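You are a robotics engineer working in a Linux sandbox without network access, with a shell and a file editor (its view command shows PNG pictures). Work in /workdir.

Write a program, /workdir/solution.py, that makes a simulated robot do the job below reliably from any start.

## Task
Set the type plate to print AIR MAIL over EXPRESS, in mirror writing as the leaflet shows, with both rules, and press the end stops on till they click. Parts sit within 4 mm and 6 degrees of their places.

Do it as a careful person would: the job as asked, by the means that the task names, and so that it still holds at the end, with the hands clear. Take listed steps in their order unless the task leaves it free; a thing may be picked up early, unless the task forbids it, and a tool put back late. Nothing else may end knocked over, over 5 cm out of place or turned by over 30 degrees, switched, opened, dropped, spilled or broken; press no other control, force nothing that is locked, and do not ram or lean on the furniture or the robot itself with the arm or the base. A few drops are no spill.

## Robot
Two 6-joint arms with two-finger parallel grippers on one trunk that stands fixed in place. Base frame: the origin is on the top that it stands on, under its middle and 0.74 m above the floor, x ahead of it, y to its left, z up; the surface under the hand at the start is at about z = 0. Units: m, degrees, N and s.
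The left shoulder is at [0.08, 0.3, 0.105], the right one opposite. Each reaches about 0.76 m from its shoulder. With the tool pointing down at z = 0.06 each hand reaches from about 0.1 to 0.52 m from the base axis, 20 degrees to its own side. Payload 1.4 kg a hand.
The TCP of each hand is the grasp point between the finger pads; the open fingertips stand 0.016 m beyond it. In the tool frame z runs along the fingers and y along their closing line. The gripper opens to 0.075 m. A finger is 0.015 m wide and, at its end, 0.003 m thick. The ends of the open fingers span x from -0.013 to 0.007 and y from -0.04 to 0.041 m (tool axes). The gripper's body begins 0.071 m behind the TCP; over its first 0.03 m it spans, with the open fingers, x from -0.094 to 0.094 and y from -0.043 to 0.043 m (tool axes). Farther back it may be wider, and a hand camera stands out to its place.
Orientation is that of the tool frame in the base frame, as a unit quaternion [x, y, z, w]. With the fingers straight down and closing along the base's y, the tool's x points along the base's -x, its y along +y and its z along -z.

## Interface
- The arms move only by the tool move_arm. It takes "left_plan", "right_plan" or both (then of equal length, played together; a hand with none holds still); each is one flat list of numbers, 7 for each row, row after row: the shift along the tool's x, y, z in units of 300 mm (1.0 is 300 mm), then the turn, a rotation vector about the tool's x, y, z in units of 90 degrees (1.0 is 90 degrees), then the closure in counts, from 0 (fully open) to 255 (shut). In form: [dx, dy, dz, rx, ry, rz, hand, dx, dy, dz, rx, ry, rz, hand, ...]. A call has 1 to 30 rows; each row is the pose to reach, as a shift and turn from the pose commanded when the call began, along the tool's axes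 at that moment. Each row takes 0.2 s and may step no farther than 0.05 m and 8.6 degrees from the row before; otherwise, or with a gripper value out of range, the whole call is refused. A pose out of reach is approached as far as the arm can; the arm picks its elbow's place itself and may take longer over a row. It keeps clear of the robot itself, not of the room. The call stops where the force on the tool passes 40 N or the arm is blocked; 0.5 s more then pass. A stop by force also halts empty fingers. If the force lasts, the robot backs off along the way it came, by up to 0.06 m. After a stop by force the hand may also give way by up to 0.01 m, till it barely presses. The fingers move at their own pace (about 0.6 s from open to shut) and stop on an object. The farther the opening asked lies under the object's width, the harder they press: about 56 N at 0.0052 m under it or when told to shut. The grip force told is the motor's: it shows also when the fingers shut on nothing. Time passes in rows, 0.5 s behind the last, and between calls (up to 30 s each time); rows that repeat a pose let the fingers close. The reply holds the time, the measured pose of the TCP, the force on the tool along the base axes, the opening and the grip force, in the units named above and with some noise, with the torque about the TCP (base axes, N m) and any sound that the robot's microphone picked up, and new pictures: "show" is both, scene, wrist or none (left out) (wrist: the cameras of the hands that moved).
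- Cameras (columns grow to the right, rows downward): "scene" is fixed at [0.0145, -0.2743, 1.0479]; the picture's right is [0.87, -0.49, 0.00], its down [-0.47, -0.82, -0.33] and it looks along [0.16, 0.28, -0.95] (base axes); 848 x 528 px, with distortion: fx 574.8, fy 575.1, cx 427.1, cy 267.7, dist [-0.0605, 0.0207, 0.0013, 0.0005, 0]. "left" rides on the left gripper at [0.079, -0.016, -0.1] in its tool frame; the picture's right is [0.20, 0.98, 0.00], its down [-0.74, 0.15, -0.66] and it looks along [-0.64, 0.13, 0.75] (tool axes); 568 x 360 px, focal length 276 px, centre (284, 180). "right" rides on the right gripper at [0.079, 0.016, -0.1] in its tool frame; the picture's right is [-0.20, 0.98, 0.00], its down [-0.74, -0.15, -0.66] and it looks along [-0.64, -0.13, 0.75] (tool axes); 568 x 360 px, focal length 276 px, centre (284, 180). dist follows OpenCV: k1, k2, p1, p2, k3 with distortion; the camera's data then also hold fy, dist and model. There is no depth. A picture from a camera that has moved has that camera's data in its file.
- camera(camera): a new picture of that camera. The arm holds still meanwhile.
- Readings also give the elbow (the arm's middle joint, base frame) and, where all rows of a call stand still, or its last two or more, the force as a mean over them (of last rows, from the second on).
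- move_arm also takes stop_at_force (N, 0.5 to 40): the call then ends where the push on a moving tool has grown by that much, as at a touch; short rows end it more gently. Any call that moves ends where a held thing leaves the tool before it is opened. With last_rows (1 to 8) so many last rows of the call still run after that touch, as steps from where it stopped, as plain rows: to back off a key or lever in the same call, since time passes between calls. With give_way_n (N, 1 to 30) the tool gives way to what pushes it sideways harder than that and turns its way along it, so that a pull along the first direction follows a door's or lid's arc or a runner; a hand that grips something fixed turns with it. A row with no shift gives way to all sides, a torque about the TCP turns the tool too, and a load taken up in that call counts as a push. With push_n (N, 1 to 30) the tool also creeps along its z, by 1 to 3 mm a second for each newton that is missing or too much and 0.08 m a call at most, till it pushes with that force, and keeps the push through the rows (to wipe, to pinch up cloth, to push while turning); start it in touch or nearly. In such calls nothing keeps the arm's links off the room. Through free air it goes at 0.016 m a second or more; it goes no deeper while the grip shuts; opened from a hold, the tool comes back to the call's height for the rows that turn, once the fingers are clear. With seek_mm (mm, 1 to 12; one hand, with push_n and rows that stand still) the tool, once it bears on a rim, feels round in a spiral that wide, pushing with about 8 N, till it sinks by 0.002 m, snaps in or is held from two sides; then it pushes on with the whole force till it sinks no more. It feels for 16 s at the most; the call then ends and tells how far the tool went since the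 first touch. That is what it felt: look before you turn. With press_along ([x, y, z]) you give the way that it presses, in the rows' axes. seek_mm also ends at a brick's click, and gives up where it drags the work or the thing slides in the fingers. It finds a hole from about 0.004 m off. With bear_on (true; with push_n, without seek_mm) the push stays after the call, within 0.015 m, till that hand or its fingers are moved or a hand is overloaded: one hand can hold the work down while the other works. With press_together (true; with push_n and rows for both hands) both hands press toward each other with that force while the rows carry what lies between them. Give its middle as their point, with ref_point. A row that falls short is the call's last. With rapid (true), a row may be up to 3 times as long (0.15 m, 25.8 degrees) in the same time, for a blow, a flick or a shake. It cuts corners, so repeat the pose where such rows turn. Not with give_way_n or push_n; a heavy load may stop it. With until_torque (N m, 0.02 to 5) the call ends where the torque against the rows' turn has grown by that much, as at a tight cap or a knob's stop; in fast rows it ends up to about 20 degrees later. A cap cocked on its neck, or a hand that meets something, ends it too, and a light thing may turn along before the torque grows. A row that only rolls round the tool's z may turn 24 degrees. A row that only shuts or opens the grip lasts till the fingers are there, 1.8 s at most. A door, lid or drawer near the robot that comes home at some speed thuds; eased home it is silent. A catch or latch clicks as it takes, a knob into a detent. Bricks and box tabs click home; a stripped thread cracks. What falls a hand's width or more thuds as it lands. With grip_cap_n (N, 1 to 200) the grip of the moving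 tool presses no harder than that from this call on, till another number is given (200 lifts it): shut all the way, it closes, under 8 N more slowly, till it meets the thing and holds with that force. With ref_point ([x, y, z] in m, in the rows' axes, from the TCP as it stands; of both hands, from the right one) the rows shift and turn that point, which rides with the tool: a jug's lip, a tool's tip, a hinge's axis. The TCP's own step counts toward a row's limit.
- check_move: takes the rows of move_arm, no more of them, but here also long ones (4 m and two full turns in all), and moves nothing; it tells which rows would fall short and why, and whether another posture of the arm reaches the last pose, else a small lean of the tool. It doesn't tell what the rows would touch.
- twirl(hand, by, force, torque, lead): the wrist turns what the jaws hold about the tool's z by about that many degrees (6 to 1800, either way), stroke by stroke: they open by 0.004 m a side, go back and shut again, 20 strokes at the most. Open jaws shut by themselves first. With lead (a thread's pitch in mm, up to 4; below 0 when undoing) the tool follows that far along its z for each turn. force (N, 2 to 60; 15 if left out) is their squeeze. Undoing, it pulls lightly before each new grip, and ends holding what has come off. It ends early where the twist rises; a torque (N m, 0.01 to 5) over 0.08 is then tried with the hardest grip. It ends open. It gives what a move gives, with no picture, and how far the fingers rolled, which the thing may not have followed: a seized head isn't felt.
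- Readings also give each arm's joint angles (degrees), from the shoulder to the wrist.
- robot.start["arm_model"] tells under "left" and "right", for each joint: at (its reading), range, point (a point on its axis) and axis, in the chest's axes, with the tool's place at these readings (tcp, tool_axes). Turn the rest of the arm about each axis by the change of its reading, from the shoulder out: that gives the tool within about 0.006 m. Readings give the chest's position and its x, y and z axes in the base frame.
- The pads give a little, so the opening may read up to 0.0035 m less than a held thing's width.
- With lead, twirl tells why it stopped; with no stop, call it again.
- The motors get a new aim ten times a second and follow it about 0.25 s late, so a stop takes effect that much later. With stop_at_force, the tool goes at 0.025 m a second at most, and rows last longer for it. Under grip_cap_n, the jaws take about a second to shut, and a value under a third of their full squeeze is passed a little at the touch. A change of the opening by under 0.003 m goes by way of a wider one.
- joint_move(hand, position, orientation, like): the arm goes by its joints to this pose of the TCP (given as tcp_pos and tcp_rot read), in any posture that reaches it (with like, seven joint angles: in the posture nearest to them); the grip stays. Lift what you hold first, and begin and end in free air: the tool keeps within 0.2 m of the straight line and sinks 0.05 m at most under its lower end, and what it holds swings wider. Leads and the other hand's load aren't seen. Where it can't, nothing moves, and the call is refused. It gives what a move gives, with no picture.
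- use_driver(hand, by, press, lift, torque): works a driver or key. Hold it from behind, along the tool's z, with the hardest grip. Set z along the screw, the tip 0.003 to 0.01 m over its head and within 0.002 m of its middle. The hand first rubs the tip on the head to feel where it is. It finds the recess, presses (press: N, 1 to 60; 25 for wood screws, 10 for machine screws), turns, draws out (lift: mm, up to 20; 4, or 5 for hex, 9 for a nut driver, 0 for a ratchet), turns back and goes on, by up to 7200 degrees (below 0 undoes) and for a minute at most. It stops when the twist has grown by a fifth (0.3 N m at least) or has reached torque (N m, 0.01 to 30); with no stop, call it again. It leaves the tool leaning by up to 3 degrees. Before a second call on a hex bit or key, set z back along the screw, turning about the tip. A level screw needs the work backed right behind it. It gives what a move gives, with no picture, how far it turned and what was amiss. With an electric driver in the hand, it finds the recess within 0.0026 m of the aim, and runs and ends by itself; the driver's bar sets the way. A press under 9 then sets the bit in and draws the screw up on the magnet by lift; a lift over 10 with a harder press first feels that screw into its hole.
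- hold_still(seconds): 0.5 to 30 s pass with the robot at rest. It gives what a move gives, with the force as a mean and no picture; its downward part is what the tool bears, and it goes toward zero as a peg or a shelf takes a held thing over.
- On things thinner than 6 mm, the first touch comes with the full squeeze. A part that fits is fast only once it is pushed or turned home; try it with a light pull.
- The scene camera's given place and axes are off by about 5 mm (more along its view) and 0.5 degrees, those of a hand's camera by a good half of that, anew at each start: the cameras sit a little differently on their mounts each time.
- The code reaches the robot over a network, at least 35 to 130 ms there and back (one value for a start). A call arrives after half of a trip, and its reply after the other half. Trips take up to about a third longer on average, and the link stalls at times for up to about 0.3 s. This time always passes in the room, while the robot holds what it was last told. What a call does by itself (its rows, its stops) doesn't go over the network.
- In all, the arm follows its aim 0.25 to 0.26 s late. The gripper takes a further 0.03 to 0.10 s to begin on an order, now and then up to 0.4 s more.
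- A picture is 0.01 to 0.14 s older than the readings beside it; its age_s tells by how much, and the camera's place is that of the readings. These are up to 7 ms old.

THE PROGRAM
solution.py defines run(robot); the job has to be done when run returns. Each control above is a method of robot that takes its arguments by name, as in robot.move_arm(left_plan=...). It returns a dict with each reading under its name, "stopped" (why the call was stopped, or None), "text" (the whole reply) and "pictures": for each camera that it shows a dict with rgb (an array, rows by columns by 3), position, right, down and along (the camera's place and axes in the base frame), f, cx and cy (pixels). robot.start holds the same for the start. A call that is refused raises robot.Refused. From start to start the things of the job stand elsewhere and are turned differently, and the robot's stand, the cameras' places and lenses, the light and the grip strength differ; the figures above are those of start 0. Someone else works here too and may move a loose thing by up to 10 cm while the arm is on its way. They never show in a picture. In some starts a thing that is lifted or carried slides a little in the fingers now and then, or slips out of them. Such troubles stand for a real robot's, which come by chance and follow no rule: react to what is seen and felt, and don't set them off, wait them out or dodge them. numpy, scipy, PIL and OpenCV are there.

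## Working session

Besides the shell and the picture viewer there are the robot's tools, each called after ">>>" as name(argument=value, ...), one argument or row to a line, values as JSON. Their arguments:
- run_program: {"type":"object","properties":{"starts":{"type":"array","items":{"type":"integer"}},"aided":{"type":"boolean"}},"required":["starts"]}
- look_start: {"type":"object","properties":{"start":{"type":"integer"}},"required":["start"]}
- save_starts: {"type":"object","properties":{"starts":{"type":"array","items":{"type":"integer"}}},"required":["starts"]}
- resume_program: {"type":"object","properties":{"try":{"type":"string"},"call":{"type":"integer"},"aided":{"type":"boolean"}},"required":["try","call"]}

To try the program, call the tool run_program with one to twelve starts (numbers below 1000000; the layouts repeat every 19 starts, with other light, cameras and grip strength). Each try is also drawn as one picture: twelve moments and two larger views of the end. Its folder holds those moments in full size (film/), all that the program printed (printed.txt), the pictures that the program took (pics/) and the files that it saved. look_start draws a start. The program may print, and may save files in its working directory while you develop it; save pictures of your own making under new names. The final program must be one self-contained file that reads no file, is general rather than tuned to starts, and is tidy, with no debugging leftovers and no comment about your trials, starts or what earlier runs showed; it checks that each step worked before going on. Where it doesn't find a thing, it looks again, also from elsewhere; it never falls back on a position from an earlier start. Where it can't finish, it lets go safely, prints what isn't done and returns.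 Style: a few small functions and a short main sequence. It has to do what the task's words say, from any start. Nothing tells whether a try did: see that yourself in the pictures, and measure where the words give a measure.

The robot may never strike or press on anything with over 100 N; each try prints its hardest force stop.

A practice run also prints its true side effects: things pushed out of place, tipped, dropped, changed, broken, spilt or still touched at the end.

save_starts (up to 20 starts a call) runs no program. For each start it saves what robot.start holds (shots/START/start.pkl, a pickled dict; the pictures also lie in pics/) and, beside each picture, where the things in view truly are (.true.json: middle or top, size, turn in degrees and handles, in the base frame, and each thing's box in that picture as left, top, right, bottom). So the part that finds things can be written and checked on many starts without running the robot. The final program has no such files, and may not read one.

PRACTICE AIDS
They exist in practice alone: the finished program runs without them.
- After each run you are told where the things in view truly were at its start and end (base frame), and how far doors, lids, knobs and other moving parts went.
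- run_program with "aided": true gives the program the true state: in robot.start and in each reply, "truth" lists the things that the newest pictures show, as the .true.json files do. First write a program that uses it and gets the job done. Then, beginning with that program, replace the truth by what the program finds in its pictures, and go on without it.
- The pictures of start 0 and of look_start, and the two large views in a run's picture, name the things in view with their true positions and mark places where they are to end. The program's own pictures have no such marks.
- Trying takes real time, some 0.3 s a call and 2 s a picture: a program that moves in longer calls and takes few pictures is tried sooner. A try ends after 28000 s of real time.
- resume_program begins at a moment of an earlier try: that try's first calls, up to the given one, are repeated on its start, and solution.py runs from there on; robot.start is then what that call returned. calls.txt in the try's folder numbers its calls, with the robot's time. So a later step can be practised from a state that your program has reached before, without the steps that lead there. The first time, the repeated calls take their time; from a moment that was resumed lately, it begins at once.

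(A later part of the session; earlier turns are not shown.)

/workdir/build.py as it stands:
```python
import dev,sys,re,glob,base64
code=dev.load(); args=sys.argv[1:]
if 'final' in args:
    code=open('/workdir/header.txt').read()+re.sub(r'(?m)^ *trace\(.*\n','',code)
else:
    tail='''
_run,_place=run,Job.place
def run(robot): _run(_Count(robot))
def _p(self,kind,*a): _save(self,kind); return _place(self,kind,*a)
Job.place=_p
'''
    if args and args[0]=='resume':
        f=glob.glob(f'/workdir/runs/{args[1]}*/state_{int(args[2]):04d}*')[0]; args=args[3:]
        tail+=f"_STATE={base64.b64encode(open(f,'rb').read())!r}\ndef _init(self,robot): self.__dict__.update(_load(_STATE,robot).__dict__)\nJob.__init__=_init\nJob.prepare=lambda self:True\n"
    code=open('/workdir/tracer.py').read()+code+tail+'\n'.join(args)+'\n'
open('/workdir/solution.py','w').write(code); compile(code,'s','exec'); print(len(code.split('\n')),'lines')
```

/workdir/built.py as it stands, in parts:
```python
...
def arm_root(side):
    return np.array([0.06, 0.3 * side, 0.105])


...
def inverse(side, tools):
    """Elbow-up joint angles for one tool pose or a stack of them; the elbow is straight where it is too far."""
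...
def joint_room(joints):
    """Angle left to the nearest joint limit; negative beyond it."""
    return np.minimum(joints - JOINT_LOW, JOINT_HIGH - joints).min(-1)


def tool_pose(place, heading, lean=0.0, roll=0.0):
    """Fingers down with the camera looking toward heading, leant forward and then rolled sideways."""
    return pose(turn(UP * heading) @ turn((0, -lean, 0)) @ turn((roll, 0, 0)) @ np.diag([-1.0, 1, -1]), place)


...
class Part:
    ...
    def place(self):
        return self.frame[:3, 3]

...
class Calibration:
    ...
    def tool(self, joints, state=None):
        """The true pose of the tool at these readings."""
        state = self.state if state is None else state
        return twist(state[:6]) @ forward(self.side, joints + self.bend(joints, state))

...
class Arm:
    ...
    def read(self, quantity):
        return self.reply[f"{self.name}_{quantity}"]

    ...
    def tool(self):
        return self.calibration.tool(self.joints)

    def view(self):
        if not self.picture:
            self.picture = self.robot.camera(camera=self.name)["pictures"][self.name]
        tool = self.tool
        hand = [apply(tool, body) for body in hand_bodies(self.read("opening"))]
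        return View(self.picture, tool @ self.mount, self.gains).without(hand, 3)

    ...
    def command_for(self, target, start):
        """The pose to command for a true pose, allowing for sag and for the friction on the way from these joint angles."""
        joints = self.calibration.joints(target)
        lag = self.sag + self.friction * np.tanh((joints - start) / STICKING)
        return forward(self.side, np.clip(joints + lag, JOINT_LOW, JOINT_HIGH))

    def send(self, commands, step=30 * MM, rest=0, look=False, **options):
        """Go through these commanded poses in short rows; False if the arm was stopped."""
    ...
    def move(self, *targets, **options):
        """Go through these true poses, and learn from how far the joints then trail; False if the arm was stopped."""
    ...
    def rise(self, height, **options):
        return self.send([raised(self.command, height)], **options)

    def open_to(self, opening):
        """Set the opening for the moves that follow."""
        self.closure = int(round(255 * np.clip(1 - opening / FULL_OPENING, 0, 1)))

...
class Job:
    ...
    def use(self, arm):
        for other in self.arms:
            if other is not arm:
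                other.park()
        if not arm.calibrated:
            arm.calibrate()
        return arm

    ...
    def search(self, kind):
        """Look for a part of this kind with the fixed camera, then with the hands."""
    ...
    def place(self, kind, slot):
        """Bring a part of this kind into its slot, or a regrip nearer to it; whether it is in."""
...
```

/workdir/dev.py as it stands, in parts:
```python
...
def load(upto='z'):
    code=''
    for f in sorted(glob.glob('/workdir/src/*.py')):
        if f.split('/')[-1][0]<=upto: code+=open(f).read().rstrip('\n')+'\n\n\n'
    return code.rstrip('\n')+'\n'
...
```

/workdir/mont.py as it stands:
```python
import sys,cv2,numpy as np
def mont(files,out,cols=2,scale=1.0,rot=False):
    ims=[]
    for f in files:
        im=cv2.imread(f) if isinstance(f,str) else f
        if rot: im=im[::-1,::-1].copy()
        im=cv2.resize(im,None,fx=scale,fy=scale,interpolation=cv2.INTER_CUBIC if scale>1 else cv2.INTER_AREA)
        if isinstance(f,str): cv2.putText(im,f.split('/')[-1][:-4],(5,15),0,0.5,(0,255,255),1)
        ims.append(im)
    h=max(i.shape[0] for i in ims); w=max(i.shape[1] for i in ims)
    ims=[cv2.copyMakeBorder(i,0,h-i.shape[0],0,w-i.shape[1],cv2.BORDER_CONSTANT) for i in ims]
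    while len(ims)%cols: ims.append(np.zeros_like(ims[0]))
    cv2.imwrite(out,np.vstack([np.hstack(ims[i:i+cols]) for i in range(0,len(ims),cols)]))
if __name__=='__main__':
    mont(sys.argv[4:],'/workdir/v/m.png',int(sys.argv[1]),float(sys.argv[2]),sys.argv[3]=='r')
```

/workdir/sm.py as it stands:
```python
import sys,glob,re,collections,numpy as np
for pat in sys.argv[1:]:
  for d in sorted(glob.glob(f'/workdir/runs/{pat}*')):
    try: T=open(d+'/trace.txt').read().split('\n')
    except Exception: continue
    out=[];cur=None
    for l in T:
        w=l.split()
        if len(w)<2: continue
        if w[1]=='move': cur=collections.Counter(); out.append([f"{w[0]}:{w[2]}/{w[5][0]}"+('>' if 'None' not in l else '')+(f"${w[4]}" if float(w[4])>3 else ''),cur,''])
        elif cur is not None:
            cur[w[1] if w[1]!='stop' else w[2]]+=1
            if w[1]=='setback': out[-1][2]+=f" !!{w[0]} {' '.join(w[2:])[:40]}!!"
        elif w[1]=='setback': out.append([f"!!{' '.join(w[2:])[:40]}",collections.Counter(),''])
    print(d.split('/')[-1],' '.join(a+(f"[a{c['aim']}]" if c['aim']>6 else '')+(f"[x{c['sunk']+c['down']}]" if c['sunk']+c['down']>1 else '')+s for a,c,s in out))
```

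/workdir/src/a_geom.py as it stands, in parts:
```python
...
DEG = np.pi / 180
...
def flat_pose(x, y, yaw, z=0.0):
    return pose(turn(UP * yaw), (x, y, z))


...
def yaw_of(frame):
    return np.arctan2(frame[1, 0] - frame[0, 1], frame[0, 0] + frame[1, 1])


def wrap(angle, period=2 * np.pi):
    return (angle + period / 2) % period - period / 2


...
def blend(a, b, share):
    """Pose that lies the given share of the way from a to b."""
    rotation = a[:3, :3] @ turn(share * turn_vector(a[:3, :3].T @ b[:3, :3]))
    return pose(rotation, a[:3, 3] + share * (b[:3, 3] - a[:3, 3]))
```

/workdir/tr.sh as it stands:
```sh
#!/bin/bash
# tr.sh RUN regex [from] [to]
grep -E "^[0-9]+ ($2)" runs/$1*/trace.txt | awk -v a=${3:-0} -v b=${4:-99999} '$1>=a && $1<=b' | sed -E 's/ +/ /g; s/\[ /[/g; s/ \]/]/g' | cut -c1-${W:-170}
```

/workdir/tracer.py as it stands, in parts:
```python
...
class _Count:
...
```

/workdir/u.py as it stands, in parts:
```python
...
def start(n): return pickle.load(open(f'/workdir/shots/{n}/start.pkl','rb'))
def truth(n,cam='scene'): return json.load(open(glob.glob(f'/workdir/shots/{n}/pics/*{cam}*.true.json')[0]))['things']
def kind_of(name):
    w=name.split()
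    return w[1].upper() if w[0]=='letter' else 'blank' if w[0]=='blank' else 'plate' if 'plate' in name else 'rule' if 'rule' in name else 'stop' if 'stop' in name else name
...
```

```bash
cd /workdir && python3 sm.py 029 030 031; cat u.py dev.py
```

```text
029_start0 15:A/l 42:I/r 75:R/l 99:blank/r 126:M/l> 134:M/l 161:A/l 188:I/l 212:L/r 242:E/r> 250:E/l 277:X/l 301:P/r 328:R/r 358:E/r> 366:E/r 399:S/r 426:S/r 453:rule/l 472:rule/r 494:stop/l 514:stop/r
029_start1 15:A/r 48:I/r 81:R/l> 89:R/r 125:blank/r 152:M/l> 160:M/r 190:A/l> !!192 the part is not where it was!! 194:A/l> !!196 the part is not where it was!! 198:A/l> !!199 the part is not the one expected!! 201:A/l> !!202 the part is not the one expected!! 204:A/l> !!205 the part is not the one expected!! 207:A/l> !!208 the part is not the one expected!! 210:A/l> !!212 the part is not where it was!! 214:A/l> !!215 the part is not the one expected!! 217:A/l> !!218 the part is not the one expected!! 220:A/l> !!221 the part is not the one expected!!
029_start2 15:A/l 42:I/l 75:R/r 102:blank/r> 110:blank/r 137:M/l 164:A/l> 172:A/l 196:I/r> 204:I/r 231:L/r !!232 the part is not the one expected!! 234:L/l !!237 the way down is blocked!! 239:L/l> !!242 the way down is blocked!! 244:L/l> 252:L/l 276:E/l 306:X/l !!307 the part is not the one expected!! 310:X/r !!312 the way is blocked!! 314:X/r 347:P/r> 355:P/r 382:R/l[a10][x2] 433:E/r 460:S/r 487:S/r 517:rule/l 541:rule/r 568:stop/l 588:stop/r>$3.90 !!590 the part is not where it was!! 593:stop/r> 602:stop/r[x2]
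029_start3 15:A/r 48:I/r 85:R/l 112:blank/r 145:M/l 172:A/l !!180 the part has slid in the fingers!! 184:A/r 211:I/r> 219:I/r 249:L/l> 257:L/l 281:E/r> 289:E/r 322:X/l 349:P/r 376:R/l 406:E/l> 414:E/l 438:S/r 468:S/r 504:rule/r 528:rule/l[a19][x5] !!610 the part does not go in!! 614:rule/l[a13][x5] !!677 the part does not go in!! 681:rule/l 699:stop/r[a8][x2] 736:stop/l
030_start1 15:A/r 42:I/r 72:R/l> 80:R/l 116:blank/r 146:M/l> 154:M/l 181:A/l> 190:A/l 220:I/r> 229:I/l 256:L/l 283:E/r> 291:E/r 321:X/l 354:P/r> 362:P/r 392:R/l> 400:R/r 427:E/l> 435:E/l 465:S/r 498:S/r 528:rule/l[a11][x3] 579:rule/r 603:stop/r> 611:stop/l 632:stop/l[a8][x3]
030_start4 15:A/l 42:I/r 69:R/l 96:blank/r> 104:blank/r 137:M/l 167:A/l 197:I/l 224:L/r> 232:L/r 265:E/r 298:X/l 328:P/r 358:R/l> 366:R/r 399:E/r 428:S/l 455:S/r !!458 the way down is blocked!! 460:S/r> 468:S/l 495:rule/r 513:rule/r> !!522 the way is blocked!! 525:rule/r[a7][x2] 561:stop/r 583:stop/l
030_start7 15:A/l> 23:A/r 50:I/l 77:R/l> 85:R/r 115:blank/r 142:M/l> 152:M/r !!153 the part is not the one expected!! 155:M/r 182:A/r 216:I/r 249:L/l 273:E/r 300:X/l 330:P/l 357:R/l> 365:R/l 392:E/l> 400:E/l 430:S/r[x2] 472:S/r 500:rule/r 518:rule/l> 526:rule/r 544:stop/r 564:stop/l
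030_start8 15:A/r 42:I/r 69:R/l 93:blank/r 123:M/l 150:A/l> 158:A/r 191:I/l 218:L/l> 226:L/l 253:E/l 283:X/r 310:P/r 337:R/l 361:E/r> 369:E/r 396:S/r 423:S/r 453:rule/r 483:rule/l[x2] 517:stop/l 538:stop/r
031_start10 15:A/r 42:I/l 75:R/r 108:blank/r 135:M/l> 143:M/r 182:A/l> !!184 the way is blocked!! 186:A/l> 194:A/l 221:I/l 251:L/l> 259:L/l 286:E/l 313:X/l 340:P/r> !!343 the way down is blocked!! 345:P/r> !!348 the way down is blocked!! 350:P/r> !!353 the way down is blocked!! 355:P/r> !!358 the way down is blocked!! 360:P/r> 368:P/l 395:R/l> 403:R/l 430:E/l> 438:E/l 465:S/r 498:S/r>$5.54 !!500 the way is blocked!! 502:S/r>$7.06 !!504 the way is blocked!! 506:S/r>$7.54 !!508 the way is blocked!! 510:S/r>$8.17 !!512 the way is blocked!! 514:S/r>$8.74 !!516 the way is blocked!! 518:S/r>$8.83 !!520 the way is blocked!! 522:S/r>$9.00 !!524 the way is blocked!! 526:S/r>$9.06 534:S/r 567:rule/r 588:rule/l 618:stop/r 641:stop/r[a9][x3]
031_start12 15:A/l 39:I/r 72:R/l 108:blank/r 144:M/l 171:A/l> 179:A/l 206:I/l 230:L/l 254:E/r 281:X/l 311:P/r 339:R/l> 347:R/r 381:E/l> 389:E/r 422:S/r 452:S/r> 460:S/l 496:rule/l !!518 no rule is found!! !!521 no rule is found!! !!524 no rule is found!! !!527 no rule is found!! !!530 no rule is found!! !!533 no rule is found!! !!536 no rule is found!! !!539 no rule is found!! !!542 no rule is found!! !!545 no rule is found!!
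031_start13 15:A/r 42:I/r 72:R/r> 81:R/r 111:blank/r 138:M/l> 148:M/r 175:A/r> 183:A/r 216:I/r 243:L/l> 251:L/r 284:E/r> 292:E/r 319:X/l 347:P/r 375:R/l> 383:R/r 410:E/r> 418:E/r 445:S/r 475:S/r 505:rule/r[a13][x4] 565:rule/l[a8] 601:stop/r 622:stop/r
031_start15 15:A/r 42:I/r> 50:I/r 80:R/r 107:blank/r 134:M/r 173:A/r 200:I/r> 208:I/r 241:L/r> 249:L/r 279:E/r 306:X/r !!309 the way down is blocked!! 311:X/r !!314 the way down is blocked!! 316:X/r !!319 the way down is blocked!! 321:X/r> !!324 the way down is blocked!! 326:X/r> !!329 the way down is blocked!! 331:X/r> !!335 the way down is blocked!! 337:X/r !!339 the way is blocked!! 341:X/r !!344 the way down is blocked!! 346:X/r> !!350 the way down is blocked!! 352:X/r !!355 the way down is blocked!!
031_start17 15:A/l 42:I/l 69:R/l> 77:R/r 107:blank/r 134:M/l 167:A/r 203:I/r 234:L/l> 242:L/r 272:E/r 302:X/r 330:P/r 357:R/r> 365:R/l 401:E/l 431:S/r 458:S/r> !!460 the way is blocked!! 462:S/r> !!464 the way is blocked!! 466:S/r> !!468 the way is blocked!! 470:S/r> !!472 the way is blocked!! 474:S/r> !!476 the way is blocked!! 478:S/r> !!480 the way is blocked!! 482:S/r> !!485 the way down is blocked!! 487:S/r> !!489 the way is blocked!! 491:S/r> !!493 the way is blocked!! 495:S/r>$3.25 !!498 the way down is blocked!!
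031_start9 15:A/l 42:I/l 69:R/l 96:blank/r> 104:blank/l 128:M/l 152:A/l 179:I/l 203:L/l 227:E/l 251:X/l 278:P/l 302:R/l 341:E/l> 349:E/l 376:S/l 400:S/l 427:rule/l 449:rule/l 467:stop/l 488:stop/l
import os; os.environ['OMP_NUM_THREADS']='1'
import dev,pickle,json,glob,time,sys
from mont import mont
import numpy as np
np.set_printoptions(precision=2,suppress=True,linewidth=190)
STARTS=sorted(int(s) for s in os.listdir('/workdir/shots'))
def start(n): return pickle.load(open(f'/workdir/shots/{n}/start.pkl','rb'))
def truth(n,cam='scene'): return json.load(open(glob.glob(f'/workdir/shots/{n}/pics/*{cam}*.true.json')[0]))['things']
def kind_of(name):
    w=name.split()
    return w[1].upper() if w[0]=='letter' else 'blank' if w[0]=='blank' else 'plate' if 'plate' in name else 'rule' if 'rule' in name else 'stop' if 'stop' in name else name
def joints(s,h):
    j=np.radians(s[h+'_joint angles'])[[0,1,3,4,5,6]]; sd=1 if h=='left' else -1
    return np.array([-sd*j[0],j[1],j[2]-np.pi/2,j[3],sd*(j[4]-np.pi/2),-sd*j[5]])
def bgr(rgb): return np.uint8(np.clip(rgb,0,255))[...,::-1].copy()
import glob,pickle,json,sys
def load(upto='z'):
    code=''
    for f in sorted(glob.glob('/workdir/src/*.py')):
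        if f.split('/')[-1][0]<=upto: code+=open(f).read().rstrip('\n')+'\n\n\n'
    return code.rstrip('\n')+'\n'
def module(upto='z'):
    open('/workdir/built.py','w').write(load(upto))
    sys.path.insert(0,'/workdir')
    import built
    return built
```

```bash
cd /workdir && cat > t53.py <<'E'
from show import *
import re
o=json.load(open(glob.glob('runs/032*/out.json')[0]))
R=np.arange(.2,.055,-.005)
tab={}
for az,z,h,lean,t in o:
    m=re.search(r'\(row (\d+): ([^;]*)',t)
    if not m: tab[az,z,h,lean]=' ok  '; continue
    k=int(m.group(1))-1; why='b' if 'body' in m.group(2) else 'j' if 'joint' in m.group(2) else '?'
    tab[az,z,h,lean]=f'{R[k]*1000:4.0f}{why}'
for az in (0,45):
  for z in (.016,.066):
    print('az',az,'z',z)
    for h in range(-120,121,30): print(f'{h:5d}',*[tab[az,z,h,l] for l in (-45,-30,-15,0,15,30,45)])
E
python3 t53.py
python3 - <<'E'
import sys; sys.path.insert(0,'/workdir')
from show import *
for n in range(19):
    T=truth(n); out=[]
    for t in T[1:]:
        c=np.array(t['centre'][:2]); d=min(np.linalg.norm(c-arm_root(s)[:2]) for s in (1,-1))
        if d<0.15 or d>0.58 or np.linalg.norm(c)<0.16: out.append(f"{kind_of(t['name'])}({c[0]:.3f},{c[1]:.3f},{t['yaw']:.0f}) d={d:.3f}")
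    print(n,'plate',np.round(T[0]['centre'][:2],2),round(T[0]['yaw']),*out)
E
```

```text
az 0 z 0.016
 -120  125b  140b  145b  140b  195j  200j  200j
  -90  100b  110b  120b  125b  125b  125b  195j
  -60   75b   75b   90b  110b  125b  125b  120b
  -30   55b   65b   80b  105b  115b  150b  165b
    0   70b  100b  130b  160b  190b  200b  185b
   30   80b  105b  135b  150b  170b  165b  175b
   60   90b  100b   90b  110b  120b  120b  120b
   90  105b  105b  115b  120b  125b  125b  195j
  120  125b  150b  145b  145b  195j  200j  200j
az 0 z 0.066
 -120  145b  145b  150b  140b  195j  200j  200j
  -90  110b  115b  120b  120b  120b  120b  195j
  -60   85b   95b  100b  110b  120b  130b  135b
  -30  200j   65b   70b   80b   90b  105b  130b
    0  200j   85b  100b  135b  170b  200b  200b
   30  200j   90b  100b  130b  150b  175b  175b
   60   85b   90b  100b  110b  125b  135b  140b
   90  110b  115b  115b  120b  120b  120b  195j
  120  150b  145b  150b  140b  195j  200j  200j
az 45 z 0.016
 -120  125b  130b  135b  140b  200j  200j  200j
  -90   90b  110b  120b  125b  135b  145b  200j
  -60   60b   70b   90b  110b  125b  125b  150b
  -30   60b   65b   80b  105b  115b  190b  200b
    0   80b  100b  130b  160b  190b  200b  200b
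   30  105b  110b  130b  150b  170b  160b  160b
   60  125b  130b  130b  135b  130b  130b  130b
   90  165b  150b  150b  145b  140b  130b  200j
  120  185b  195b  195b  160b  200j  200j  200j
az 45 z 0.066
 -120  140b  145b  145b  140b  200j  200j  200j
  -90  115b  115b  120b  120b  120b  120b  200j
  -60   85b   95b  100b  110b  120b  130b  135b
  -30  200j   80b   80b   80b   90b  105b  130b
    0  200j  100b  100b  135b  170b  200b  200b
   30  200j  115b  115b  130b  150b  175b  200b
   60  120b  115b  115b  115b  125b  135b  140b
   90  145b  120b  115b  120b  120b  120b  200j
  120  195b  145b  150b  145b  200j  200j  200j
0 plate [0.31 0.  ] -90
1 plate [ 0.36 -0.05] -90
2 plate [0.31 0.  ] -90 I(0.166,-0.290,-54) d=0.106 R(0.116,0.075,-161) d=0.232 I(0.184,0.303,45) d=0.124 L(0.156,0.209,69) d=0.132
3 plate [ 0.36 -0.05] -90
4 plate [0.31 0.  ] -90 S(0.188,-0.338,88) d=0.134
5 plate [0.31 0.  ] -90 M(0.089,0.055,77) d=0.247 S(0.078,-0.127,-72) d=0.174
6 plate [ 0.4  -0.24] -45 blank(0.587,-0.564,-107) d=0.589
7 plate [ 0.33 -0.04] -78 A(0.096,0.073,1) d=0.230
8 plate [ 0.36 -0.05] -90
9 plate [0.36 0.25] -90 E(0.194,0.266,-161) d=0.138
10 plate [0.31 0.  ] -90 M(0.151,0.199,-174) d=0.136 A(0.161,0.348,176) d=0.112 I(0.112,0.112,-2) d=0.195 P(0.161,-0.224,117) d=0.126 S(0.165,-0.300,-60) d=0.105
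11 plate [ 0.43 -0.2 ] -45 blank(0.646,-0.107,-73) d=0.617 S(0.643,-0.389,99) d=0.590
12 plate [0.36 0.05] -90
13 plate [ 0.39 -0.12] 178
14 plate [ 0.43 -0.2 ] -45 blank(0.666,-0.178,-58) d=0.618 S(0.652,-0.473,57) d=0.617
15 plate [ 0.36 -0.25] -90 X(0.178,-0.259,-108) d=0.125
16 plate [0.49 0.03] 91 R(0.153,0.020,70) d=0.295 blank(0.811,-0.113,24) d=0.774 P(0.655,0.223,-165) d=0.600 R(0.132,0.172,-152) d=0.147 S(0.705,0.012,-3) d=0.706
17 plate [ 0.25 -0.1 ] 88 S(0.159,-0.258,55) d=0.108
18 plate [ 0.43 -0.2 ] -45 P(0.647,-0.300,112) d=0.587 E(0.090,-0.003,27) d=0.299 S(0.730,-0.257,-148) d=0.671 rule(0.153,-0.264,123) d=0.100
```

```bash
cd /workdir && cat > t54.py <<'E'
from show import *
class R: pass
print('reach by heading (rows) and lean (cols), TCP z 0.016, room>2deg')
for h in (0,15,30,45,60,75,90):
    row=[]
    for lean in (0,15,25,35,45,50,55,60):
        Rr=np.arange(.3,.8,.002); T=np.array([tool_pose((.06+r,-.3,.016),h*DEG,lean*DEG) for r in Rr]); ok=joint_room(inverse(-1,T))>2*DEG
        T2=np.array([tool_pose((.06+r,-.3,.016),-h*DEG,lean*DEG) for r in Rr]); 
        row.append(f'{Rr[ok].max():.3f}' if ok.any() else '  -  ')
    print(h,*row)
for n in range(19):
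    r=R(); r.start=start(n); j=Job(r); out=[]
    for p in j.bench.parts:
        s=min((1,-1),key=lambda s:np.linalg.norm((p.place-arm_root(s))[:2])); o=(p.place-arm_root(s))[:2]; d=np.linalg.norm(o)
        if d>0.5: out.append(f"{p.kind}({p.place[0]:.2f},{p.place[1]:.2f}) d={d:.3f} rel={wrap(yaw_of(p.frame)-np.arctan2(o[1],o[0]),np.pi)/DEG:.0f} |")
    print(n,*out)
E
python3 t54.py
```

```text
reach by heading (rows) and lean (cols), TCP z 0.016, room>2deg
0 0.462 0.530 0.574 0.618 0.660 0.680 0.700 0.716
15 0.462 0.530 0.572 0.616 0.656 0.676 0.694 0.710
30 0.466 0.528 0.566 0.604 0.642 0.660 0.676 0.692
45 0.474 0.524 0.556 0.586 0.616 0.632 0.646 0.660
60 0.482 0.520 0.542 0.562 0.582 0.592 0.602 0.612
75 0.492 0.514 0.524 0.534 0.540 0.542 0.544 0.546
90 0.504 0.502 0.498 0.490 0.472 0.458   -     -  
0
1 I(0.54,-0.11) d=0.516 rel=-71 | A(0.55,-0.01) d=0.572 rel=-50 |
2
3 rule(0.53,0.14) d=0.502 rel=-65 | blank(0.57,-0.22) d=0.518 rel=31 | S(0.58,-0.09) d=0.559 rel=13 | I(0.55,-0.04) d=0.553 rel=-33 | X(0.50,0.04) d=0.511 rel=41 |
4 rule(0.51,0.05) d=0.510 rel=-70 |
5 I(0.47,-0.01) d=0.504 rel=65 |
6 rule(0.71,-0.27) d=0.650 rel=-59 | blank(0.60,-0.56) d=0.594 rel=-79 | S(0.54,-0.48) d=0.515 rel=-84 | T(0.56,-0.40) d=0.509 rel=-34 | I(0.60,-0.37) d=0.543 rel=-8 | N(0.57,-0.31) d=0.505 rel=-49 | E(0.61,-0.20) d=0.555 rel=-45 | stop(0.53,-0.59) d=0.556 rel=32 |
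7 I(0.58,-0.27) d=0.519 rel=-33 | S(0.58,-0.21) d=0.525 rel=65 | E(0.51,0.04) d=0.517 rel=85 | M(0.57,0.05) d=0.570 rel=-89 |
8
9 rule(0.51,0.54) d=0.509 rel=61 | stop(0.55,0.38) d=0.500 rel=-9 |
10
11 rule(0.70,-0.32) d=0.640 rel=-57 | S(0.65,-0.40) d=0.596 rel=-75 | T(0.59,-0.38) d=0.539 rel=-32 | E(0.62,-0.33) d=0.561 rel=-77 | A(0.60,-0.29) d=0.539 rel=-61 | blank(0.65,-0.12) d=0.620 rel=88 | R(0.51,0.01) d=0.537 rel=8 |
12 S(0.57,-0.10) d=0.549 rel=84 | L(0.48,0.01) d=0.506 rel=30 | stop(0.53,-0.01) d=0.554 rel=-31 |
13 E(0.55,-0.15) d=0.513 rel=58 | M(0.52,0.01) d=0.541 rel=-22 | X(0.55,0.11) d=0.525 rel=-44 |
14 rule(0.73,-0.30) d=0.672 rel=62 | S(0.66,-0.48) d=0.626 rel=77 | T(0.59,-0.38) d=0.539 rel=-32 | blank(0.67,-0.19) d=0.624 rel=-66 | P(0.61,-0.18) d=0.560 rel=28 | I(0.56,-0.13) d=0.527 rel=-78 | S(0.54,-0.04) d=0.546 rel=86 |
15 rule(0.54,-0.49) d=0.521 rel=-51 | I(0.52,-0.60) d=0.554 rel=-67 | stop(0.56,-0.09) d=0.548 rel=-23 |
16 rule(0.78,0.20) d=0.731 rel=49 | S(0.59,-0.22) d=0.531 rel=31 | blank(0.80,-0.12) d=0.762 rel=6 | S(0.69,0.01) d=0.700 rel=20 | T(0.66,0.05) d=0.654 rel=22 | M(0.61,0.12) d=0.576 rel=14 | P(0.64,0.22) d=0.590 rel=28 | stop(0.70,0.10) d=0.669 rel=17 |
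17 R(0.56,-0.05) d=0.555 rel=8 | S(0.49,-0.05) d=0.503 rel=55 | L(0.59,0.21) d=0.533 rel=60 |
18 blank(0.56,-0.41) d=0.516 rel=3 | T(0.59,-0.37) d=0.536 rel=-38 | P(0.65,-0.30) d=0.592 rel=-70 | S(0.74,-0.26) d=0.677 rel=32 | X(0.60,-0.20) d=0.549 rel=-31 | M(0.56,-0.12) d=0.529 rel=-55 | stop(0.67,-0.37) d=0.612 rel=7 |
```

```bash
cd /workdir && ls runs/031_start9/ | grep state | tail -3; W=250 ./tr.sh 031_start9 "survey|move" | tail -8
cat > e6.py <<'E'
def run(robot):
    job=Job(_Count(robot)); a=job.use(job.arms[0]); a.open_to(.04)
    for lean,roll in ((45,0),(55,0),(62,0),(70,0),(70,90),(78,90)):
        T=lambda z: tool_pose((.06+.55*np.cos(-.55),.3+.55*np.sin(-.55),z),-.55,lean*DEG)@flat_pose(0,0,roll*DEG)
        if roll: a.open_to(0)
        a.move(blend(a.tool,T(.12),.5),T(.12)); a.move(T(.07)); out=[]
        for z in np.arange(.066,-.01,-.004):
            a.send([a.command_for(T(z),a.joints)],rest=1); out.append(f'{z*1000:.0f}:{a.tool[2,3]*1000:.1f}')
            if a.tool[2,3]-z>.009: break
        t=a.tool; print(lean,roll,'true lean %.1f'%(np.arccos(-t[2,2])/DEG),'row',np.round(t[2],3).tolist(),*out[-7:],a.read('wrist_force'),a.read('torque'))
        a.view(); job.robot.camera(camera='scene')
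        a.rise(.06)
E
```

```text
state_0301_rule.z
state_0314_stop.z
state_0328_stop.z
376 move S cost 0.01 left (0.182,0.091,-30) lean 15 w 28 spot None
400 move S cost 0.78 left (0.402,0.007,-135) lean 15 w 28 spot None
427 move rule cost 0.02 left (0.189,-0.137,-9) lean 15 w 10 spot None
449 move rule cost 0.31 left (0.510,0.539,87) lean 25 w 10 spot None
467 move stop cost 0.01 left (0.139,0.182,180) lean 15 w 21 spot None
487 survey plate (0.357,0.242,-91) N(0.418,0.076,85) T(0.352,0.016,-90) stop(0.554,0.378,0)
488 move stop cost 0.11 left (0.554,0.378,150) lean 25 w 21 spot None
510 survey plate (0.357,0.243,-90) N(0.418,0.076,85) T(0.352,0.016,-90)
```

```bash
cd /workdir && sed -i 's/\.55\*np.cos(-\.55)/r*np.cos(.45)/; s/\.55\*np.sin(-\.55),z),-\.55/r*np.sin(.45),z),.45/; s/for lean,roll in ((45,0),(55,0),(62,0),(70,0),(70,90),(78,90)):/for lean,roll,r in ((45,0,.53),(55,0,.55),(62,0,.56),(70,0,.58),(70,90,.6),(78,90,.6)):/' e6.py && python3 build.py resume 031_start9 328 "$(cat e6.py)"
```

```text
1691 lines
```

>>> resume_program(
  try="runs/031_start9",
  call=328,
)

```text
start 9: the program ran to its end; ended at 718 s after 105 calls; force stops 0; side effects: none; picture: runs/033_start9/film.png
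truly, at the start (base frame, m): type plate middle [0.36, 0.25, 0.011], turned -90.0 degrees; letter a type block middle [0.446, 0.609, 0.012], turned 42.0 degrees; letter i type block middle [0.307, 0.098, 0.012], turned 60.0 degrees; letter r type block middle [0.247, 0.378, 0.012], turned -103.0 degrees; blank type block middle [0.361, -0.151, 0.01], turned 40.0 degrees; letter m type block middle [0.261, 0.432, 0.012], turned 38.0 degrees; letter a type block middle [0.141, 0.427, 0.012], turned 18.0 degrees; letter i type block middle [0.344, 0.438, 0.012], turned 149.0 degrees; letter l type block middle [0.307, 0.491, 0.012], turned 139.0 degrees; letter e type block middle [0.194, 0.266, 0.012], turned -161.0 degrees; letter x type block middle [0.405, 0.425, 0.012], turned 124.0 degrees; letter p type block middle [0.488, 0.087, 0.012], turned 109.0 degrees; letter r type block middle [0.438, 0.556, 0.012], turned -86.0 degrees; letter e type block middle [0.503, 0.161, 0.012], turned -21.0 degrees; letter s type block middle [0.186, 0.098, 0.012], turned -32.0 degrees; letter s type block middle [0.407, 0.016, 0.012], turned 43.0 degrees
truly, at the end (base frame, m): type plate middle [0.36, 0.25, 0.011], turned -90.0 degrees; letter a type block middle [0.386, 0.168, 0.021], turned -90.0 degrees; letter i type block middle [0.386, 0.188, 0.021], turned 90.0 degrees; letter r type block middle [0.386, 0.208, 0.021], turned -90.0 degrees; blank type block middle [0.386, 0.228, 0.019], turned -90.0 degrees; letter m type block middle [0.386, 0.248, 0.021], turned -90.0 degrees; letter a type block middle [0.386, 0.268, 0.021], turned -90.0 degrees; letter i type block middle [0.386, 0.288, 0.021], turned 90.0 degrees; letter l type block middle [0.386, 0.308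, 0.021], turned -90.0 degrees; letter e type block middle [0.334, 0.258, 0.021], turned -90.0 degrees; letter x type block middle [0.334, 0.198, 0.021], turned 90.0 degrees; letter p type block middle [0.334, 0.218, 0.021], turned -90.0 degrees; letter r type block middle [0.334, 0.238, 0.021], turned -90.0 degrees; letter e type block middle [0.334, 0.178, 0.021], turned -90.0 degrees; letter s type block middle [0.334, 0.278, 0.021], turned -90.0 degrees; letter s type block middle [0.334, 0.298, 0.021], turned 90.0 degrees
45 0 true lean 46.3 row [-0.723, 0.001, -0.691, 0.015] 30:29.8 26:26.3 22:21.1 18:18.7 14:15.7 10:15.3 6:15.1 [-1.5, -1.2, 4.2] [0.02, 0.09, 0.07]
55 0 true lean 55.3 row [-0.822, -0.001, -0.569, 0.021] 34:35.4 30:31.0 26:26.6 22:22.4 18:21.1 14:21.3 10:21.5 [-0.9, -0.7, 8.5] [-0.62, 1.15, 0.03]
62 0 true lean 62.2 row [-0.885, -0.001, -0.466, 0.039] 54:54.5 50:51.5 46:47.3 42:42.9 38:39.8 34:39.5 30:39.3 [-2.5, 0.1, 9.0] [-0.7, 1.31, -0.11]
70 0 true lean 70.7 row [-0.944, 0.002, -0.331, 0.06] 66:68.6 62:63.6 58:59.0 54:58.6 50:60.4 [-1.5, 0.6, 4.5] [-0.32, 0.55, -0.04]
70 90 true lean 71.9 row [-0.005, 0.95, -0.311, 0.017] 30:30.7 26:26.1 22:22.2 18:17.4 14:16.0 10:16.9 6:17.4 [-1.4, -0.3, 2.3] [-0.3, 0.13, -0.11]
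78 90 true lean 79.6 row [-0.004, 0.984, -0.18, 0.029] 42:43.2 38:38.1 34:34.9 30:30.8 26:28.0 22:28.5 18:29.0 [-2.4, -0.2, 2.0] [-0.15, 0.08, -0.05]
```

```bash
cd /workdir && cat > t55.py <<'E'
from show import *
import re
from scipy.optimize import least_squares
o=json.load(open(glob.glob('runs/032*/out.json')[0]))
R=np.arange(.2,.055,-.005); tab={}
for az,z,h,lean,t in o:
    m=re.search(r'\(row (\d+): ([^;]*)',t)
    if m and 'body' in m.group(2) and az==0 and lean>-45: tab[h,lean]=max(tab.get((h,lean),0),R[int(m.group(1))-1]*1000+2)
K=list(tab); y=np.array([tab[k] for k in K]); Rot=np.array([tool_pose((0,0,0),h*DEG,l*DEG)[:3,:3] for h,l in K])
def pred(P,D):
    q=np.einsum('kij,pj->kpi',Rot,P); s=D**2-q[...,1]**2
    return np.where(s>0,np.sqrt(np.abs(s))-q[...,0],0).max(1)
P0=np.array([[0,0,0],[-30,0,-40],[85,0,-112],[-40,0,-85.]]); D0=np.array([95,95,88,120.])
def show(P,D):
    p=dict(zip(K,pred(P,D)))
    for h in range(-120,121,30): print(f'{h:5d}',*[f'{tab[h,l]:4.0f}/{p[h,l]-tab[h,l]:<4.0f}' if (h,l) in tab else '    -    ' for l in (-30,-15,0,15,30,45)])
show(P0,D0)
ok=y<200
def unpack(x): return np.array([[0,0,0],[x[0],0,x[1]],[x[2],x[3],x[4]],[x[5],0,x[6]]]),x[7:]
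x0=np.r_[-30,-40,85,20,-112,-40,-85,70,80,80,115]
f=least_squares(lambda x:np.r_[(lambda d:np.where(d<0,2*d,d))(pred(*unpack(x))-y)[ok],.2*(x-x0)],x0,loss='soft_l1',f_scale=6); print(f.x); show(*unpack(f.x))
E
python3 t55.py
```

```text
 -120  147/-9    152/-14   142/-7       -         -         -    
  -90  117/-22   122/-18   127/-14   127/-8    127/-7       -    
  -60   97/-2    102/-0    112/-17   127/-16   132/-8    137/-4  
  -30   67/36     82/48    107/44    117/47    152/20    167/7   
    0  102/4     132/9     162/11    192/7     202/16    202/25  
   30  107/-4    137/-7    152/-1    172/-8    177/-5    177/-3  
   60  102/-7    102/-0    112/-17   127/-16   137/-13   142/-9  
   90  117/-22   117/-13   122/-9    127/-8    127/-7       -    
  120  152/-14   152/-14   147/-12      -         -         -    
[ -30.    -40.    104.76   23.22 -107.28  -27.96  -79.74   70.     80.     65.73  132.24]
 -120  147/5     152/-3    142/2        -         -         -    
  -90  117/-1    122/1     127/2     127/5     127/4        -    
  -60   97/-9    102/-0    112/4     127/2     132/7     137/10  
  -30   67/7      82/7     107/0     117/10    152/-6    167/-4  
    0  102/-3    132/3     162/4     192/-2    202/4     202/9   
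   30  107/2     137/2     152/8     172/-0    177/-0    177/1   
   60  102/-1    102/-0    112/4     127/2     137/2     142/5   
   90  117/-1    117/6     122/7     127/5     127/4        -    
  120  152/0     152/-3    147/-3       -         -         -    
```

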